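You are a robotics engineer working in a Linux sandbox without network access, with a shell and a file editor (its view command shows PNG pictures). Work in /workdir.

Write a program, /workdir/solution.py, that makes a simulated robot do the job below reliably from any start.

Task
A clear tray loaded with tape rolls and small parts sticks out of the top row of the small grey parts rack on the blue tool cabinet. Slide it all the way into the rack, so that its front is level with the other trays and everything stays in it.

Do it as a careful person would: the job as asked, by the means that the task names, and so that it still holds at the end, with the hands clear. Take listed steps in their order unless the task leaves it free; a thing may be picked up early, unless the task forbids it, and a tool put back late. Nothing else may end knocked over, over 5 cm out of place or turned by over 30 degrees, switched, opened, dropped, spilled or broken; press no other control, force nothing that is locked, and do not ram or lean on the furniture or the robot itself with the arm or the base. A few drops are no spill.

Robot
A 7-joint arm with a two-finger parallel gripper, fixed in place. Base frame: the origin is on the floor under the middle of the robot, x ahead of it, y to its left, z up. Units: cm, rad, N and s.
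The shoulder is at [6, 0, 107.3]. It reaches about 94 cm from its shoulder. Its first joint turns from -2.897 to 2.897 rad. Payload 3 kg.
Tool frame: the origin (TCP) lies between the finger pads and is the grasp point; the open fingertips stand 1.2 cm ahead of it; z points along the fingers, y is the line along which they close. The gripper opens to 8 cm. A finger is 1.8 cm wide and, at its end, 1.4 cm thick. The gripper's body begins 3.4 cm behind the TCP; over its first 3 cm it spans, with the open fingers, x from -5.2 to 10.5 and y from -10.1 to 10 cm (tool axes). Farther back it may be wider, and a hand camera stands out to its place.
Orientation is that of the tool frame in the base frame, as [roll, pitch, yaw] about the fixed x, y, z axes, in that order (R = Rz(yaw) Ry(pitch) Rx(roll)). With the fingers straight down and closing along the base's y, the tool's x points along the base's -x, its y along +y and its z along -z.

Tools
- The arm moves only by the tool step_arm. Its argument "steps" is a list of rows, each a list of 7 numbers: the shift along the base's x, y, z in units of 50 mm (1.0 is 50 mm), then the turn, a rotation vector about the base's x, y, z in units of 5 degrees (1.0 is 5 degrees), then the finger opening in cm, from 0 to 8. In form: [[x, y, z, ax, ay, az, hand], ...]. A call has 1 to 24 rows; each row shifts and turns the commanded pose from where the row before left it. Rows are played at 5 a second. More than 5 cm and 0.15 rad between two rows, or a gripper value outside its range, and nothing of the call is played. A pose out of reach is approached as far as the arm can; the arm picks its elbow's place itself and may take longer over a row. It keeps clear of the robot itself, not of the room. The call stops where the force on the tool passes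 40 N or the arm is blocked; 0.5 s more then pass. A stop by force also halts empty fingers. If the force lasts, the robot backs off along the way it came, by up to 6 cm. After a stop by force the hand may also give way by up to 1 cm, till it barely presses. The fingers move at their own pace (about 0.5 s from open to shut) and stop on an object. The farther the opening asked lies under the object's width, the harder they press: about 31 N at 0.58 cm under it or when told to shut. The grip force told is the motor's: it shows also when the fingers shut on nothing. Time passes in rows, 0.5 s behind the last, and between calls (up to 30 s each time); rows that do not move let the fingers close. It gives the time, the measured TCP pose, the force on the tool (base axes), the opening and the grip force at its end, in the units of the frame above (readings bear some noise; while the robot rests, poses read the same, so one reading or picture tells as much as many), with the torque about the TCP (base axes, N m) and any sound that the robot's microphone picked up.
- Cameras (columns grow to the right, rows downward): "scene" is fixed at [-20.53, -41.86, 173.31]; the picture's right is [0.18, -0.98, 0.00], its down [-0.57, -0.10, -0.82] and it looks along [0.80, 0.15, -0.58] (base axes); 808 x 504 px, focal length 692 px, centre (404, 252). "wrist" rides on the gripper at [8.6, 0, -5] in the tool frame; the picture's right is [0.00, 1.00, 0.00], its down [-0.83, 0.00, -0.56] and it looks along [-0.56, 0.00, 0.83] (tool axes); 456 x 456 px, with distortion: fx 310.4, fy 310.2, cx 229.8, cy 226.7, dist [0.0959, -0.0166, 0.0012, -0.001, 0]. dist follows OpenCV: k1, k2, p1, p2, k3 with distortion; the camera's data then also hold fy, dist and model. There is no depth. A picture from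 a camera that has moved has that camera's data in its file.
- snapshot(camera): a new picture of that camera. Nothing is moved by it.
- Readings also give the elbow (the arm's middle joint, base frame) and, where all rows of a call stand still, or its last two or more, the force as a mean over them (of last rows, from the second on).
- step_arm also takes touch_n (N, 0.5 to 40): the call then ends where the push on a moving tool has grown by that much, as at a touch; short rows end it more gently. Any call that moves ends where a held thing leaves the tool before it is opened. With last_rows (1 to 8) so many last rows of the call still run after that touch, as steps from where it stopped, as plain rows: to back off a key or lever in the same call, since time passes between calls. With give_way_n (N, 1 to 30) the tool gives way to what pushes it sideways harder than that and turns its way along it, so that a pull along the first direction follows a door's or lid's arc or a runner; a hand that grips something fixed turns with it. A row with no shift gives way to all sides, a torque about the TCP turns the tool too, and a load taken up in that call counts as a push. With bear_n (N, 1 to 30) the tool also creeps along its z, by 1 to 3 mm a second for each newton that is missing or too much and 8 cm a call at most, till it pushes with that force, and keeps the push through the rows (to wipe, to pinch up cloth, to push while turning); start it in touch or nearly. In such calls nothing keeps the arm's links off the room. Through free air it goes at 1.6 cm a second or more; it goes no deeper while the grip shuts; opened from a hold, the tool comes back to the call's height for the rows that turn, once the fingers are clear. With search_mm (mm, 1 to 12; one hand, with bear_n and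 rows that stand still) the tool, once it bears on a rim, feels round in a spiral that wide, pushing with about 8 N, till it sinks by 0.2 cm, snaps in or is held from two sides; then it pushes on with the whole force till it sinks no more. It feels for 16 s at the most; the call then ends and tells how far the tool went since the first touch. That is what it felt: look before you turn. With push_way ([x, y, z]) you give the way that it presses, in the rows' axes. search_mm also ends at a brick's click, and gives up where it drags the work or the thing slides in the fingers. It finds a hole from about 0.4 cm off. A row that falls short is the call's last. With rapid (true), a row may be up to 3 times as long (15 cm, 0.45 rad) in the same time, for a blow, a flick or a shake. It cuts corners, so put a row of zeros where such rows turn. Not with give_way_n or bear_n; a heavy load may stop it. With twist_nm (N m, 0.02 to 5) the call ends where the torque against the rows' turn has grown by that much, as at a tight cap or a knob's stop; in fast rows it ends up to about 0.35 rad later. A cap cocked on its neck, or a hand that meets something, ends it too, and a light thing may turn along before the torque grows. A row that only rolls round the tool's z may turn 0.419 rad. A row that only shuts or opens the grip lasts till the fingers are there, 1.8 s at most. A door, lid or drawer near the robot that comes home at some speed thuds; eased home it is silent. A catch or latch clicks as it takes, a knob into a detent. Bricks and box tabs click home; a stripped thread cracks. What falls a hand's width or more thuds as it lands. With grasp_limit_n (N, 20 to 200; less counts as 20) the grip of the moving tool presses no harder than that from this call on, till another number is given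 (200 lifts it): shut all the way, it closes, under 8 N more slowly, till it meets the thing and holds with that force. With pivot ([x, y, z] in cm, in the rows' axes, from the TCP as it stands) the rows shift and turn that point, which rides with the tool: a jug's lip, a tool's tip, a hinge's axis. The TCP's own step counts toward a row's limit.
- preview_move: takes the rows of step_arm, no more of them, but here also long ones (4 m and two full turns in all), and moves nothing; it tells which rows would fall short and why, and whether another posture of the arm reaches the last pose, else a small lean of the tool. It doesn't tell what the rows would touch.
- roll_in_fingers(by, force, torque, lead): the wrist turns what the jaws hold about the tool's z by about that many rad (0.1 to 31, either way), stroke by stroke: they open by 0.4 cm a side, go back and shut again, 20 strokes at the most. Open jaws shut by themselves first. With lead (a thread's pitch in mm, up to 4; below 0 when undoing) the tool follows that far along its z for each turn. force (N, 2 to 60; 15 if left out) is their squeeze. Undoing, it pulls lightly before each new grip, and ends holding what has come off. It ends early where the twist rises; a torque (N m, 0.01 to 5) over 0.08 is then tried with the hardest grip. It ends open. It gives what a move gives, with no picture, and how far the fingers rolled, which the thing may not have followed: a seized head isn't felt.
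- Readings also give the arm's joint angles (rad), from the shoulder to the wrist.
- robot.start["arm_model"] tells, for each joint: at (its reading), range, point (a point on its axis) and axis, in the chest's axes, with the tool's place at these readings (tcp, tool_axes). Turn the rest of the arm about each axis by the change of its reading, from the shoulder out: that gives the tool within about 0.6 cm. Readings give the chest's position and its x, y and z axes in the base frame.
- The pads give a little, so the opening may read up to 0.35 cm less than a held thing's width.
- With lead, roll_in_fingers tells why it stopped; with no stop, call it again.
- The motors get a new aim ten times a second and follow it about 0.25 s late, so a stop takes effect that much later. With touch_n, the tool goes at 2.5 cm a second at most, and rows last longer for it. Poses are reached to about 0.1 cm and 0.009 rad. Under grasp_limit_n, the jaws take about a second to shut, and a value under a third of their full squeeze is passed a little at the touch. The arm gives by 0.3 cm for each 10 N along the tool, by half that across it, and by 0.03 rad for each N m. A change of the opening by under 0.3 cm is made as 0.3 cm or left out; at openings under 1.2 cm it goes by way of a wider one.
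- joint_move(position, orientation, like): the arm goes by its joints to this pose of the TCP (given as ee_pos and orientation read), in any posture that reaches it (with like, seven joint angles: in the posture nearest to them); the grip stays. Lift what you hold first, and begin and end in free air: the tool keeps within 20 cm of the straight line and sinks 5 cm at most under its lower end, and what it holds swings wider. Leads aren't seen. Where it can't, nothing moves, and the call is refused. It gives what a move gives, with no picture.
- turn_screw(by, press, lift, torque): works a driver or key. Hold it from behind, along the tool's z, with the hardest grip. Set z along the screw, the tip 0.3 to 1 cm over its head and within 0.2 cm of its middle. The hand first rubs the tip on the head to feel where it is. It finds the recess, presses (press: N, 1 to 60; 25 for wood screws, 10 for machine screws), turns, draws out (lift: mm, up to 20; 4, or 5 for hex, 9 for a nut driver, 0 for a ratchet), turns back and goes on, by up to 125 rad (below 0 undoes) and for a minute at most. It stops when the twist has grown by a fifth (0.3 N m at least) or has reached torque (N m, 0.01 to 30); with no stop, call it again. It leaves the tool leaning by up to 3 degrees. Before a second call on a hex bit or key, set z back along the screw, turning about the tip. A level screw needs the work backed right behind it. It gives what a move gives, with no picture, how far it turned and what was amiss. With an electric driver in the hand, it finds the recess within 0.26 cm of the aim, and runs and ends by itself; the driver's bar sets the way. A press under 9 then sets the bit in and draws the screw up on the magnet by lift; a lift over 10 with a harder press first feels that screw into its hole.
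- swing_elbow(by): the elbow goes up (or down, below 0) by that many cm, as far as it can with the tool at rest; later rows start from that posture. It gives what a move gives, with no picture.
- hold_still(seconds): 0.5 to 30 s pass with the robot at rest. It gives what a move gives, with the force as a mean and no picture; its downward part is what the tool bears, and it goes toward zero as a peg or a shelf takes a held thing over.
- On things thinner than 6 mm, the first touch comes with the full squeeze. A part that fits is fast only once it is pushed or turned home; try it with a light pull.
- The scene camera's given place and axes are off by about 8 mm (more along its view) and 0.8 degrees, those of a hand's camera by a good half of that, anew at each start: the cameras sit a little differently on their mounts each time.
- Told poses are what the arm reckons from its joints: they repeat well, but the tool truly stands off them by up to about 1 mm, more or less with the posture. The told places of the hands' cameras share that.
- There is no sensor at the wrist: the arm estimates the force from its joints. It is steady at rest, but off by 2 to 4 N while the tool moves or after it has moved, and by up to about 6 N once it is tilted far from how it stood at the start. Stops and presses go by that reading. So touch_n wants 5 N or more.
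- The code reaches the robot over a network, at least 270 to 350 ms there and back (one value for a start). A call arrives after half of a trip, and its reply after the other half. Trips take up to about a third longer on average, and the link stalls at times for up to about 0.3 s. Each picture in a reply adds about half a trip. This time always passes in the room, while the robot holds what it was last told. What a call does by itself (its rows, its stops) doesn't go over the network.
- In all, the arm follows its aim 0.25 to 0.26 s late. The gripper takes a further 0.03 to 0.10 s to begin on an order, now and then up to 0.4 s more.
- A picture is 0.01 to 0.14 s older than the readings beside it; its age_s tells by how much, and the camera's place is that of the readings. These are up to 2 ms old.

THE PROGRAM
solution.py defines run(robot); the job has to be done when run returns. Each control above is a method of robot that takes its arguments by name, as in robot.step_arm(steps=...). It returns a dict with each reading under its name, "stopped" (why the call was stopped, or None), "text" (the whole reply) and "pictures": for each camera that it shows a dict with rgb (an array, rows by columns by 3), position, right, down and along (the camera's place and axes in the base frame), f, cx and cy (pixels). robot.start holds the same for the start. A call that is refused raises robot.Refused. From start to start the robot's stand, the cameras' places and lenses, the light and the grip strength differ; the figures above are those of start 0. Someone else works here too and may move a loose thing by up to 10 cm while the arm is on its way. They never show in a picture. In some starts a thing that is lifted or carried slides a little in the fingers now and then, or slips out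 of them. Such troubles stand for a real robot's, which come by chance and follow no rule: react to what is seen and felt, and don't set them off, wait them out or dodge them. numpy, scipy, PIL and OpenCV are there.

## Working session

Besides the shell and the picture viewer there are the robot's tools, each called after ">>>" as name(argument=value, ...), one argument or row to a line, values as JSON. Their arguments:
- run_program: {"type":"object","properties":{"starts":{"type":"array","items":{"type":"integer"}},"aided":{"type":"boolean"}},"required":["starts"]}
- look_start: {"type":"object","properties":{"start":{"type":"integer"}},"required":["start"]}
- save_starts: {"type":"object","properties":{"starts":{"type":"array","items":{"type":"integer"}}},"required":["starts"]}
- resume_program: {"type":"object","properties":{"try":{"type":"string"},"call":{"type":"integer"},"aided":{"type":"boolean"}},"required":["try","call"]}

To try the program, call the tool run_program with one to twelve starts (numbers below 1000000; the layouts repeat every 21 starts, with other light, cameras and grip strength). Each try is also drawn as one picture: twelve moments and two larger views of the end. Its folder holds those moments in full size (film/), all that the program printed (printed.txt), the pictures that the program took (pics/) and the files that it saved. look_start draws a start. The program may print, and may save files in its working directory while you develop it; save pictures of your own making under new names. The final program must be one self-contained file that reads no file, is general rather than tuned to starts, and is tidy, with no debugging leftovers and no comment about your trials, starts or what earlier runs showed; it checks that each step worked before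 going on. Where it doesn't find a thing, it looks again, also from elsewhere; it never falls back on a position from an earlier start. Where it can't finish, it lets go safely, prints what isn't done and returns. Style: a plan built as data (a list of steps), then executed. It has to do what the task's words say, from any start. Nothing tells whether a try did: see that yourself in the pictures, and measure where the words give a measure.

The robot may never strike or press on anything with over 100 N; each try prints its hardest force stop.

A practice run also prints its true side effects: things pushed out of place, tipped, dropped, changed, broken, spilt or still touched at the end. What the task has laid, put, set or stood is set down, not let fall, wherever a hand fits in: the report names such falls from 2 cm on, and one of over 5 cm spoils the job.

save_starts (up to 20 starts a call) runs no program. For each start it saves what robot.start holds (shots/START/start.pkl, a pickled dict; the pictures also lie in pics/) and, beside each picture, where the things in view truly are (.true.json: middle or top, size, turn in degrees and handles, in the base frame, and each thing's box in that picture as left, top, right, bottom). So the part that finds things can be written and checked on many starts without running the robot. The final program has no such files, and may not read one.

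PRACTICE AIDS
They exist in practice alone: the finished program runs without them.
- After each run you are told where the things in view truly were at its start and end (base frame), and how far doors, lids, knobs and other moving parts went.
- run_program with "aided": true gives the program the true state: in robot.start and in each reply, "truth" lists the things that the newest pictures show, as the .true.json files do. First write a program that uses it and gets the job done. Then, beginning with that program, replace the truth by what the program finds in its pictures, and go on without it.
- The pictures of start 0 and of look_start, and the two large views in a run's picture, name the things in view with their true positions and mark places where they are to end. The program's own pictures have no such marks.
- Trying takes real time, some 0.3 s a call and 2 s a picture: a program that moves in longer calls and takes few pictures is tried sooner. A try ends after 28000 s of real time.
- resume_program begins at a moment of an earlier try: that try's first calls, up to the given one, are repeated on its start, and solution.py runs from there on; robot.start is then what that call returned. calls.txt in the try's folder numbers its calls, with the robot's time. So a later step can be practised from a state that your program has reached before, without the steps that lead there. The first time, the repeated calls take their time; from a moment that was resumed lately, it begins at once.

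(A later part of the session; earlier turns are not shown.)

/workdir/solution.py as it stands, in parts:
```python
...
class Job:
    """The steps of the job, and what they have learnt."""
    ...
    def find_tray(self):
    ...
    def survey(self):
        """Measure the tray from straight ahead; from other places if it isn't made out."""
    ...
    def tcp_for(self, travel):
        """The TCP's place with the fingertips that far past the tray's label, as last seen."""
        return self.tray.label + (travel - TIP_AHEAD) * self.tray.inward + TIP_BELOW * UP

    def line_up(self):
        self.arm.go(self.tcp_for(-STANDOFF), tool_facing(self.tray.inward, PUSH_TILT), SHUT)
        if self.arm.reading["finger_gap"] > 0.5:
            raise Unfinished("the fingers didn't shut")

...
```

>>> run_program(
  starts=[21013,3070,3100,3088],
)

```text
start 21013: the program ran to its end; ended at 7 s after 1 calls; force stops 0; side effects: none; picture: runs/018_start21013/film.png
truly, at the start (base frame, cm): top right parts cabinet drawer middle [11.9, 53.5, 119.2], slid to 12.0 (shut 0.0, open 12.5); string nut middle [-13.9, 63.2, 116.8], turned 10.0 degrees; top left parts cabinet drawer middle [-13.9, 65.5, 119.2], slid to 0.0 (shut 0.0, open 12.5); string nut middle [-10.5, 63.4, 116.8], turned -2.0 degrees; top middle parts cabinet drawer middle [-1.0, 65.5, 119.2], slid to 0.0 (shut 0.0, open 12.5); middle left parts cabinet drawer middle [-13.9, 65.5, 109.5], slid to 0.0 (shut 0.0, open 12.5); strap button middle [8.5, 54.3, 117.2], turned -5.0 degrees; insulating tape middle [10.1, 49.7, 117.5], turned 0.0 degrees; control knob middle [8.4, 57.7, 117.2], turned 0.0 degrees; strap button middle [11.9, 53.2, 117.2], turned 11.0 degrees; string pack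 middle [-12.2, 38.5, 98.0], turned 9.0 degrees; middle middle parts cabinet drawer middle [-1.0, 65.5, 109.5], slid to 0.0 (shut 0.0, open 12.5); string pack middle [-12.6, 38.5, 97.2], turned 2.0 degrees; control knob middle [11.9, 57.7, 117.2], turned 0.0 degrees; string pack middle [-13.0, 38.5, 96.4], turned -5.0 degrees; insulating tape middle [15.1, 49.1, 117.6], turned 0.0 degrees
truly, at the end (base frame, cm): top right parts cabinet drawer middle [11.9, 53.5, 119.2], slid to 12.0 (shut 0.0, open 12.5); insulating tape middle [15.1, 49.1, 117.6], turned 0.0 degrees; insulating tape middle [10.1, 49.7, 117.5], turned 0.0 degrees; strap button middle [11.9, 53.2, 117.2], turned 11.0 degrees; strap button middle [15.3, 53.5, 117.2], turned 1.0 degrees; strap button middle [8.5, 54.3, 117.2], turned -5.0 degrees; control knob middle [11.9, 57.7, 117.2], turned 0.0 degrees; control knob middle [8.4, 57.7, 117.2], turned 0.0 degrees; control knob middle [15.4, 57.7, 117.2], turned 0.0 degrees; top middle parts cabinet drawer middle [-1.0, 65.5, 119.2], slid to 0.0 (shut 0.0, open 12.5); string nut middle [-10.5, 63.4, 116.8], turned -2.0 degrees
truly, parts that move: top right parts cabinet drawer slides from 0 (shut) to 125 (open) mm: 120 at the start, 120 to 120 on the way, 120 at the end; top left parts cabinet drawer slides from 0 (shut) to 125 (open) mm: 0 at the start, 0 to 0 on the way, 0 at the end; top middle parts cabinet drawer slides from 0 (shut) to 125 (open) mm: 0 at the start, 0 to 0 on the way, 0 at the end; middle left parts cabinet drawer slides from 0 (shut) to 125 (open) mm: 0 at the start, 0 to 0 on the way, 0 at the end; middle middle parts cabinet drawer slides from 0 (shut) to 125 (open) mm: 0 at the start, 0 to 0 on the way, 0 at the end
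q0 [ 0.8   0.82  2.05  1.46 -0.78  1.99 -3.65] h 1.4324099172643936
None time: 6.3
ee_pos: [10.97, 35.67, 144.0]
orientation: [3.14, 0.003, -1.712]
ft_force: [-2.0, 1.5, 0.3]
wrist_torque: [-0.09, -0.21, 0.03]
finger_gap: 8.0
grasp_force: 0.1
joint angles: [1.37, -0.356, 0.04, 1.452, 0.017, 2.042, -0.014]
elbow: [5.0, -3.2, 139.8]
chest position: [0.01, 0.01, 107.31]
chest axes: [[1.0, 0.0, 0.0], [0.0, 1.0, -0.0001], [0.0, 0.0001, 1.0]]

start 3070: the program ran to its end; ended at 8 s after 1 calls; force stops 0; side effects: none; picture: runs/018_start3070/film.png
truly, at the start (base frame, cm): top right parts cabinet drawer middle [11.9, 53.5, 119.2], slid to 12.0 (shut 0.0, open 12.5); insulating tape middle [10.1, 49.7, 117.5], turned 0.0 degrees; strap button middle [8.5, 54.3, 117.2], turned -5.0 degrees; insulating tape middle [15.1, 49.1, 117.6], turned 0.0 degrees; strap button middle [11.9, 53.2, 117.2], turned 11.0 degrees; control knob middle [8.4, 57.7, 117.2], turned 0.0 degrees; strap button middle [15.3, 53.5, 117.2], turned 1.0 degrees; control knob middle [11.9, 57.7, 117.2], turned 0.0 degrees; top middle parts cabinet drawer middle [-1.0, 65.5, 119.2], slid to 0.0 (shut 0.0, open 12.5); control knob middle [15.4, 57.7, 117.2], turned 0.0 degrees; top left parts cabinet drawer middle [-13.9, 65.5, 119.2], slid to 0.0 (shut 0.0, open 12.5); string pack middle [-12.2, 38.5, 98.0], turned 9.0 degrees; string pack middle [-12.6, 38.5, 97.2], turned 2.0 degrees; string pack middle [-13.0, 38.5, 96.4], turned -5.0 degrees; middle middle parts cabinet drawer middle [-1.0, 65.5, 109.5], slid to 0.0 (shut 0.0, open 12.5); polishing cloth middle [9.2, 43.3, 96.1], its own corners [[-0.6, 32.8, 96.2], [19.1, 33.2, 96.1], [18.7, 53.1, 96.1], [-1.0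, 52.6, 96.2]], 100% lying open
truly, at the end (base frame, cm): top right parts cabinet drawer middle [11.9, 53.5, 119.2], slid to 12.0 (shut 0.0, open 12.5); insulating tape middle [10.1, 49.7, 117.5], turned 0.0 degrees; insulating tape middle [15.1, 49.1, 117.6], turned 0.0 degrees; strap button middle [11.9, 53.2, 117.2], turned 11.0 degrees; strap button middle [15.3, 53.5, 117.2], turned 1.0 degrees; strap button middle [8.5, 54.3, 117.2], turned -5.0 degrees; control knob middle [8.4, 57.7, 117.2], turned 0.0 degrees; control knob middle [11.9, 57.7, 117.2], turned 0.0 degrees; control knob middle [15.4, 57.7, 117.2], turned 0.0 degrees; top middle parts cabinet drawer middle [-1.0, 65.5, 119.2], slid to 0.0 (shut 0.0, open 12.5); string nut middle [-10.5, 63.4, 116.8], turned -2.0 degrees
truly, parts that move: top right parts cabinet drawer slides from 0 (shut) to 125 (open) mm: 120 at the start, 120 to 120 on the way, 120 at the end; top middle parts cabinet drawer slides from 0 (shut) to 125 (open) mm: 0 at the start, 0 to 0 on the way, 0 at the end; top left parts cabinet drawer slides from 0 (shut) to 125 (open) mm: 0 at the start, 0 to 0 on the way, 0 at the end; middle middle parts cabinet drawer slides from 0 (shut) to 125 (open) mm: 0 at the start, 0 to 0 on the way, 0 at the end
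q0 [-1.49 -1.45 -0.02  1.47 -1.06  3.12 -2.55] h 1.4671893157829003
None time: 7.8
ee_pos: [9.73, 35.87, 143.97]
orientation: [3.14, 0.0, -1.676]
ft_force: [-0.5, -1.2, 1.3]
wrist_torque: [0.2, -0.13, 0.01]
finger_gap: 7.99
grasp_force: 0.1
joint angles: [1.396, -0.354, 0.045, 1.45, 0.019, 2.044, -0.017]
elbow: [5.11, -3.09, 139.78]
chest position: [0.01, 0.02, 107.3]
chest axes: [[1.0, 0.0, 0.0], [0.0, 1.0, -0.0001], [0.0, 0.0001, 1.0]]

start 3100: the program ran to its end; ended at 7 s after 1 calls; force stops 0; side effects: none; picture: runs/018_start3100/film.png
truly, at the start (base frame, cm): top right parts cabinet drawer middle [11.9, 53.5, 119.2], slid to 12.0 (shut 0.0, open 12.5); insulating tape middle [10.1, 49.7, 117.5], turned 0.0 degrees; strap button middle [8.5, 54.3, 117.2], turned -5.0 degrees; strap button middle [11.9, 53.2, 117.2], turned 11.0 degrees; control knob middle [8.4, 57.7, 117.2], turned 0.0 degrees; insulating tape middle [15.1, 49.1, 117.6], turned 0.0 degrees; top middle parts cabinet drawer middle [-1.0, 65.5, 119.2], slid to 0.0 (shut 0.0, open 12.5); top left parts cabinet drawer middle [-13.9, 65.5, 119.2], slid to 0.0 (shut 0.0, open 12.5); control knob middle [11.9, 57.7, 117.2], turned 0.0 degrees; strap button middle [15.3, 53.5, 117.2], turned 1.0 degrees; control knob middle [15.4, 57.7, 117.2], turned 0.0 degrees; middle middle parts cabinet drawer middle [-1.0, 65.5, 109.5], slid to 0.0 (shut 0.0, open 12.5); middle left parts cabinet drawer middle [-13.9, 65.5, 109.5], slid to 0.0 (shut 0.0, open 12.5); string pack middle [-12.2, 38.5, 98.0], turned 9.0 degrees; string pack middle [-12.6, 38.5, 97.2], turned 2.0 degrees; string pack middle [-13.0, 38.5, 96.4], turned -5.0 degrees
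truly, at the end (base frame, cm): top right parts cabinet drawer middle [11.9, 53.5, 119.2], slid to 12.0 (shut 0.0, open 12.5); insulating tape middle [10.1, 49.7, 117.5], turned 0.0 degrees; insulating tape middle [15.1, 49.1, 117.6], turned 0.0 degrees; strap button middle [11.9, 53.2, 117.2], turned 11.0 degrees; strap button middle [8.5, 54.3, 117.2], turned -5.0 degrees; strap button middle [15.3, 53.5, 117.2], turned 1.0 degrees; control knob middle [8.4, 57.7, 117.2], turned 0.0 degrees; control knob middle [11.9, 57.7, 117.2], turned 0.0 degrees; control knob middle [15.4, 57.7, 117.2], turned 0.0 degrees; top middle parts cabinet drawer middle [-1.0, 65.5, 119.2], slid to 0.0 (shut 0.0, open 12.5); string nut middle [-10.5, 63.4, 116.8], turned -2.0 degrees
truly, parts that move: top right parts cabinet drawer slides from 0 (shut) to 125 (open) mm: 120 at the start, 120 to 120 on the way, 120 at the end; top middle parts cabinet drawer slides from 0 (shut) to 125 (open) mm: 0 at the start, 0 to 0 on the way, 0 at the end; top left parts cabinet drawer slides from 0 (shut) to 125 (open) mm: 0 at the start, 0 to 0 on the way, 0 at the end; middle middle parts cabinet drawer slides from 0 (shut) to 125 (open) mm: 0 at the start, 0 to 0 on the way, 0 at the end; middle left parts cabinet drawer slides from 0 (shut) to 125 (open) mm: 0 at the start, 0 to 0 on the way, 0 at the end
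q0 [ 0.66  1.09  2.4   1.6  -0.9   2.27 -3.56] h 1.4702210804800113
None time: 6.7
ee_pos: [9.59, 35.81, 144.03]
orientation: [-3.14, 0.0, -1.668]
ft_force: [-0.3, 0.3, 0.4]
wrist_torque: [-0.03, 0.06, -0.07]
finger_gap: 8.0
grasp_force: 0.0
joint angles: [1.417, -0.353, 0.037, 1.447, 0.012, 2.046, -0.016]
elbow: [5.22, -3.12, 139.79]
chest position: [-0.0, -0.0, 107.31]
chest axes: [[1.0, 0.0, 0.0], [0.0, 1.0, 0.0], [0.0, 0.0, 1.0]]

start 3088: the program ran to its end; ended at 6 s after 1 calls; force stops 0; side effects: none; picture: runs/018_start3088/film.png
truly, at the start (base frame, cm): top right parts cabinet drawer middle [11.9, 53.5, 119.2], slid to 12.0 (shut 0.0, open 12.5); top left parts cabinet drawer middle [-13.9, 65.5, 119.2], slid to 0.0 (shut 0.0, open 12.5); string nut middle [-13.9, 63.2, 116.8], turned 10.0 degrees; string nut middle [-10.5, 63.4, 116.8], turned -2.0 degrees; middle left parts cabinet drawer middle [-13.9, 65.5, 109.5], slid to 0.0 (shut 0.0, open 12.5); top middle parts cabinet drawer middle [-1.0, 65.5, 119.2], slid to 0.0 (shut 0.0, open 12.5); middle middle parts cabinet drawer middle [-1.0, 65.5, 109.5], slid to 0.0 (shut 0.0, open 12.5); strap button middle [8.5, 54.3, 117.2], turned -5.0 degrees; control knob middle [8.4, 57.7, 117.2], turned 0.0 degrees; bottom left parts cabinet drawer middle [-13.9, 65.5, 99.8], slid to 0.0 (shut 0.0, open 12.5); insulating tape middle [10.1, 49.7, 117.5], turned 0.0 degrees; string pack middle [-12.2, 38.5, 98.0], turned 9.0 degrees; string pack middle [-12.6, 38.5, 97.2], turned 2.0 degrees; strap button middle [11.9, 53.2, 117.2], turned 11.0 degrees; string pack middle [-13.0, 38.5, 96.4], turned -5.0 degrees; control knob middle [11.9, 57.7, 117.2], turned 0.0 degrees
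truly, at the end (base frame, cm): top right parts cabinet drawer middle [11.9, 53.5, 119.2], slid to 12.0 (shut 0.0, open 12.5); insulating tape middle [15.1, 49.1, 117.6], turned 0.0 degrees; insulating tape middle [10.1, 49.7, 117.5], turned 0.0 degrees; strap button middle [15.3, 53.5, 117.2], turned 1.0 degrees; strap button middle [11.9, 53.2, 117.2], turned 11.0 degrees; strap button middle [8.5, 54.3, 117.2], turned -5.0 degrees; control knob middle [15.4, 57.7, 117.2], turned 0.0 degrees; control knob middle [11.9, 57.7, 117.2], turned 0.0 degrees; control knob middle [8.4, 57.7, 117.2], turned 0.0 degrees; top middle parts cabinet drawer middle [-1.0, 65.5, 119.2], slid to 0.0 (shut 0.0, open 12.5)
truly, parts that move: top right parts cabinet drawer slides from 0 (shut) to 125 (open) mm: 120 at the start, 120 to 120 on the way, 120 at the end; top left parts cabinet drawer slides from 0 (shut) to 125 (open) mm: 0 at the start, 0 to 0 on the way, 0 at the end; middle left parts cabinet drawer slides from 0 (shut) to 125 (open) mm: 0 at the start, 0 to 0 on the way, 0 at the end; top middle parts cabinet drawer slides from 0 (shut) to 125 (open) mm: 0 at the start, 0 to 0 on the way, 0 at the end; middle middle parts cabinet drawer slides from 0 (shut) to 125 (open) mm: 0 at the start, 0 to 0 on the way, 0 at the end; bottom left parts cabinet drawer slides from 0 (shut) to 125 (open) mm: 0 at the start, 0 to 0 on the way, 0 at the end
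q0 [ 1.3   0.99  2.04  1.08 -1.19  2.2  -3.64] h 1.2930707655623979
None time: 6.2
ee_pos: [15.87, 34.58, 143.98]
orientation: [3.14, 0.002, -1.85]
ft_force: [0.8, 0.7, -0.5]
wrist_torque: [0.1, 0.05, 0.03]
finger_gap: 8.0
grasp_force: 0.1
joint angles: [1.237, -0.356, 0.037, 1.452, 0.016, 2.044, -0.014]
elbow: [4.7, -3.02, 139.8]
chest position: [0.0, -0.02, 107.31]
chest axes: [[1.0, 0.0, 0.0], [0.0, 1.0, 0.0], [0.0, 0.0, 1.0]]
```

View /workdir/runs/018_start3100/film.png

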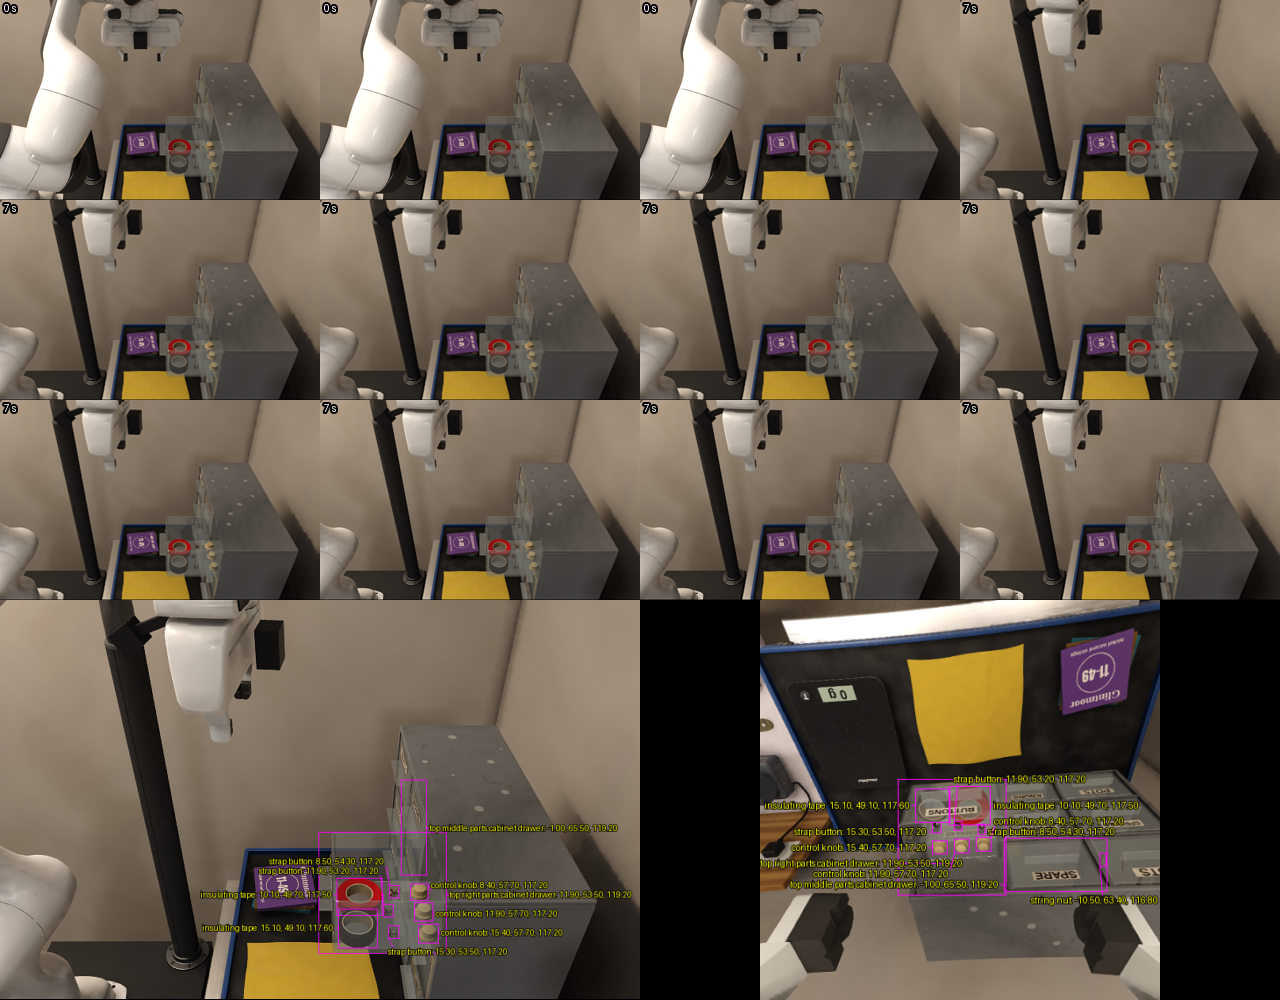

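View /workdir/runs/018_start3070/film.png

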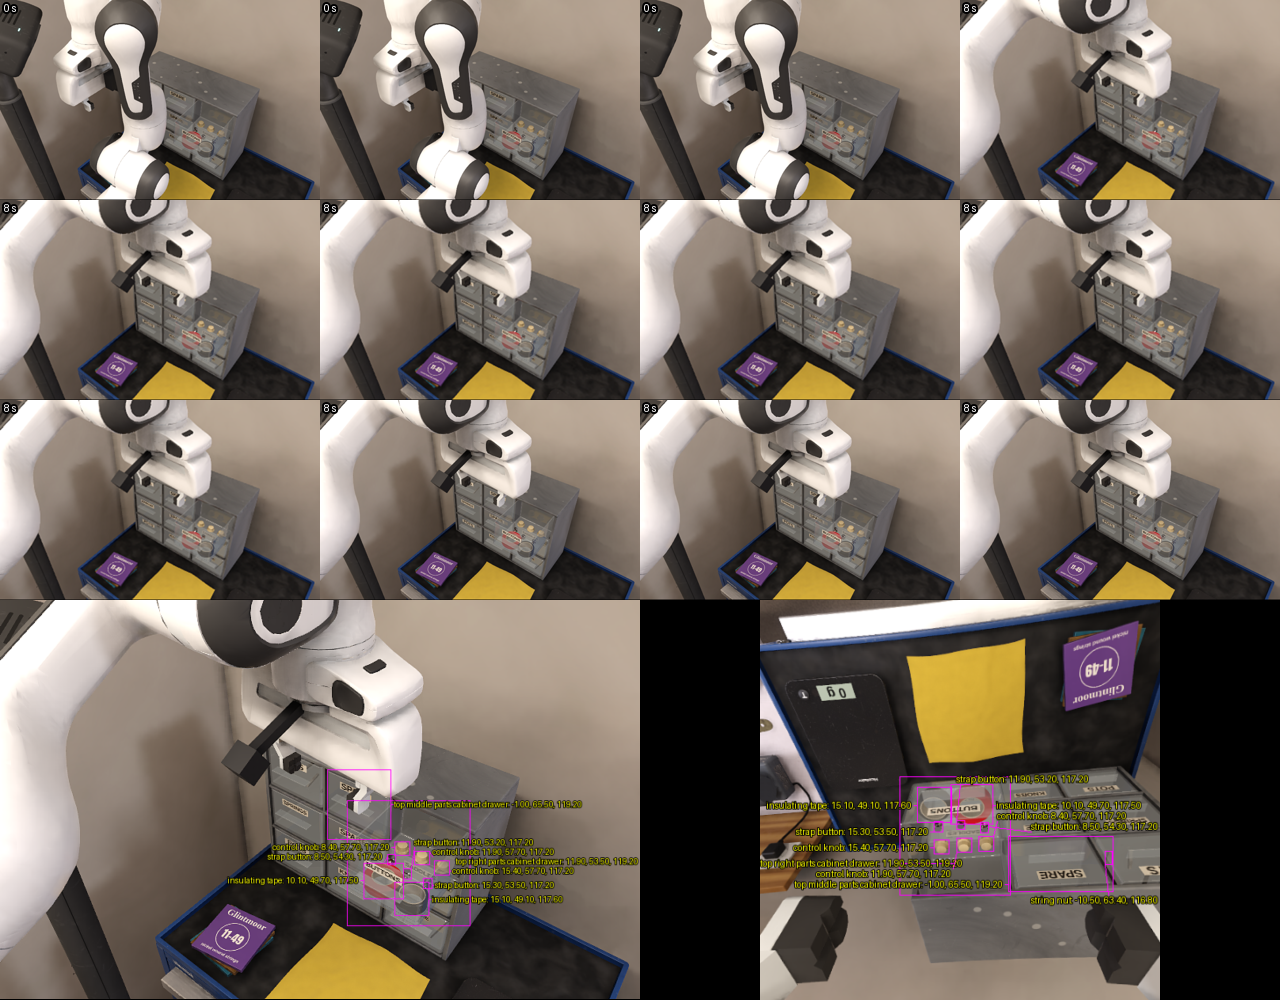

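```bash
cd /workdir && cp dev/good.py solution.py; cat >> solution.py <<'E'


def run(robot):
    job = Job(robot); arm = job.arm
    job.find_tray(); job.survey(); job.line_up()
    for travel in (-2.0, 1.5):
        try:
            r = robot.joint_move(position=list(map(float, job.tcp_for(travel))), orientation=list(arm.reading['orientation']), like=list(arm.reading['joint angles']))
            print(travel, r['stopped'], r['text'][:200].replace('\n', ' ; '))
        except robot.Refused as e:
            print(travel, 'REFUSED', e)
E
```

```text
(no output)
```

>>> run_program(
  starts=[3016],
)

```text
start 3016: the program ran to its end; ended at 28 s after 13 calls; force stops 0; side effects: none; picture: runs/019_start3016/film.png
truly, at the start (base frame, cm): top right parts cabinet drawer middle [11.9, 53.5, 119.2], slid to 12.0 (shut 0.0, open 12.5); insulating tape middle [15.1, 49.1, 117.6], turned 0.0 degrees; insulating tape middle [10.1, 49.7, 117.5], turned 0.0 degrees; strap button middle [15.3, 53.5, 117.2], turned 1.0 degrees; strap button middle [11.9, 53.2, 117.2], turned 11.0 degrees; control knob middle [15.4, 57.7, 117.2], turned 0.0 degrees; strap button middle [8.5, 54.3, 117.2], turned -5.0 degrees; control knob middle [11.9, 57.7, 117.2], turned 0.0 degrees; control knob middle [8.4, 57.7, 117.2], turned 0.0 degrees; top middle parts cabinet drawer middle [-1.0, 65.5, 119.2], slid to 0.0 (shut 0.0, open 12.5); middle right parts cabinet drawer middle [11.9, 65.5, 109.5], slid to 0.0 (shut 0.0, open 12.5); kitchen scale middle [32.0, 46.0, 96.9], turned 0.0 degrees; kitchen scale tare button middle [37.5, 37.4, 97.9], slid to -0.0 (shut 0.0, open 0.2)
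truly, at the end (base frame, cm): top right parts cabinet drawer middle [11.9, 55.6, 119.2], slid to 9.93 (shut 0.0, open 12.5); insulating tape middle [10.1, 51.5, 117.5], turned 0.0 degrees; insulating tape middle [15.1, 51.0, 117.6], turned 0.0 degrees; strap button middle [11.9, 55.1, 117.2], turned 11.0 degrees; strap button middle [15.3, 55.3, 117.2], turned 1.0 degrees; strap button middle [8.5, 56.2, 117.2], turned -5.0 degrees; control knob middle [11.9, 59.5, 117.2], turned 0.0 degrees; control knob middle [8.4, 59.5, 117.2], turned 0.0 degrees; control knob middle [15.4, 59.5, 117.2], turned 0.0 degrees; top middle parts cabinet drawer middle [-1.0, 65.5, 119.2], slid to 0.0 (shut 0.0, open 12.5); middle right parts cabinet drawer middle [11.9, 65.5, 109.5], slid to 0.0 (shut 0.0, open 12.5); bridge saddle middle [15.3, 63.7, 107.1], turned 0.0 degrees; bridge saddle middle [11.9, 66.6, 107.1], turned -11.0 degrees; middle middle parts cabinet drawer middle [-1.0, 65.5, 109.5], slid to 0.0 (shut 0.0, open 12.5); bridge saddle middle [8.5, 68.0, 107.1], turned -2.0 degrees; polishing cloth middle [9.2, 43.3, 96.1], its own corners [[-0.6, 32.8, 96.2], [19.1, 33.2, 96.1], [18.7, 53.1, 96.1], [-1.0, 52.6, 96.2]], 100% lying open
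truly, parts that move: top right parts cabinet drawer slides from 0 (shut) to 125 (open) mm: 120 at the start, 99.3 to 120 on the way, 99.3 at the end; top middle parts cabinet drawer slides from 0 (shut) to 125 (open) mm: 0 at the start, 0 to 0 on the way, 0 at the end; middle right parts cabinet drawer slides from 0 (shut) to 125 (open) mm: 0 at the start, 0 to 0 on the way, 0 at the end; kitchen scale tare button slides from 0 (shut) to 2 (open) mm: -0 at the start, -0 to -0 on the way, -0 at the end; top left parts cabinet drawer slides from 0 (shut) to 125 (open) mm: 0 at the start, 0 to 0 on the way, 0 at the end; middle middle parts cabinet drawer slides from 0 (shut) to 125 (open) mm: 0 at the start, 0 to 0 on the way, 0 at the end; middle left parts cabinet drawer slides from 0 (shut) to 125 (open) mm: 0 at the start, 0 to 0 on the way, 0 at the end; bottom right parts cabinet drawer slides from 0 (shut) to 125 (open) mm: 0 at the start, 0 to 0 on the way, 0 at the end
-2.0 None time: 27.1 ; ee_pos: [12.05, 43.15, 123.13] ; orientation: [-3.138, 0.775, -1.576] ; ft_force: [1.2, -2.4, -2.1] ; wrist_torque: [0.52, -0.1, 0.14] ; finger_gap: 0.0 ; grasp_force: 28.9 ; joint angles: [2.255, -1.0
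1.5 None time: 28.3 ; ee_pos: [11.98, 46.61, 123.16] ; orientation: [-3.138, 0.775, -1.576] ; ft_force: [-0.2, -2.3, -0.7] ; wrist_torque: [0.54, -0.12, 0.14] ; finger_gap: 0.0 ; grasp_force: 28.7 ; joint angles: [2.306, -0
```

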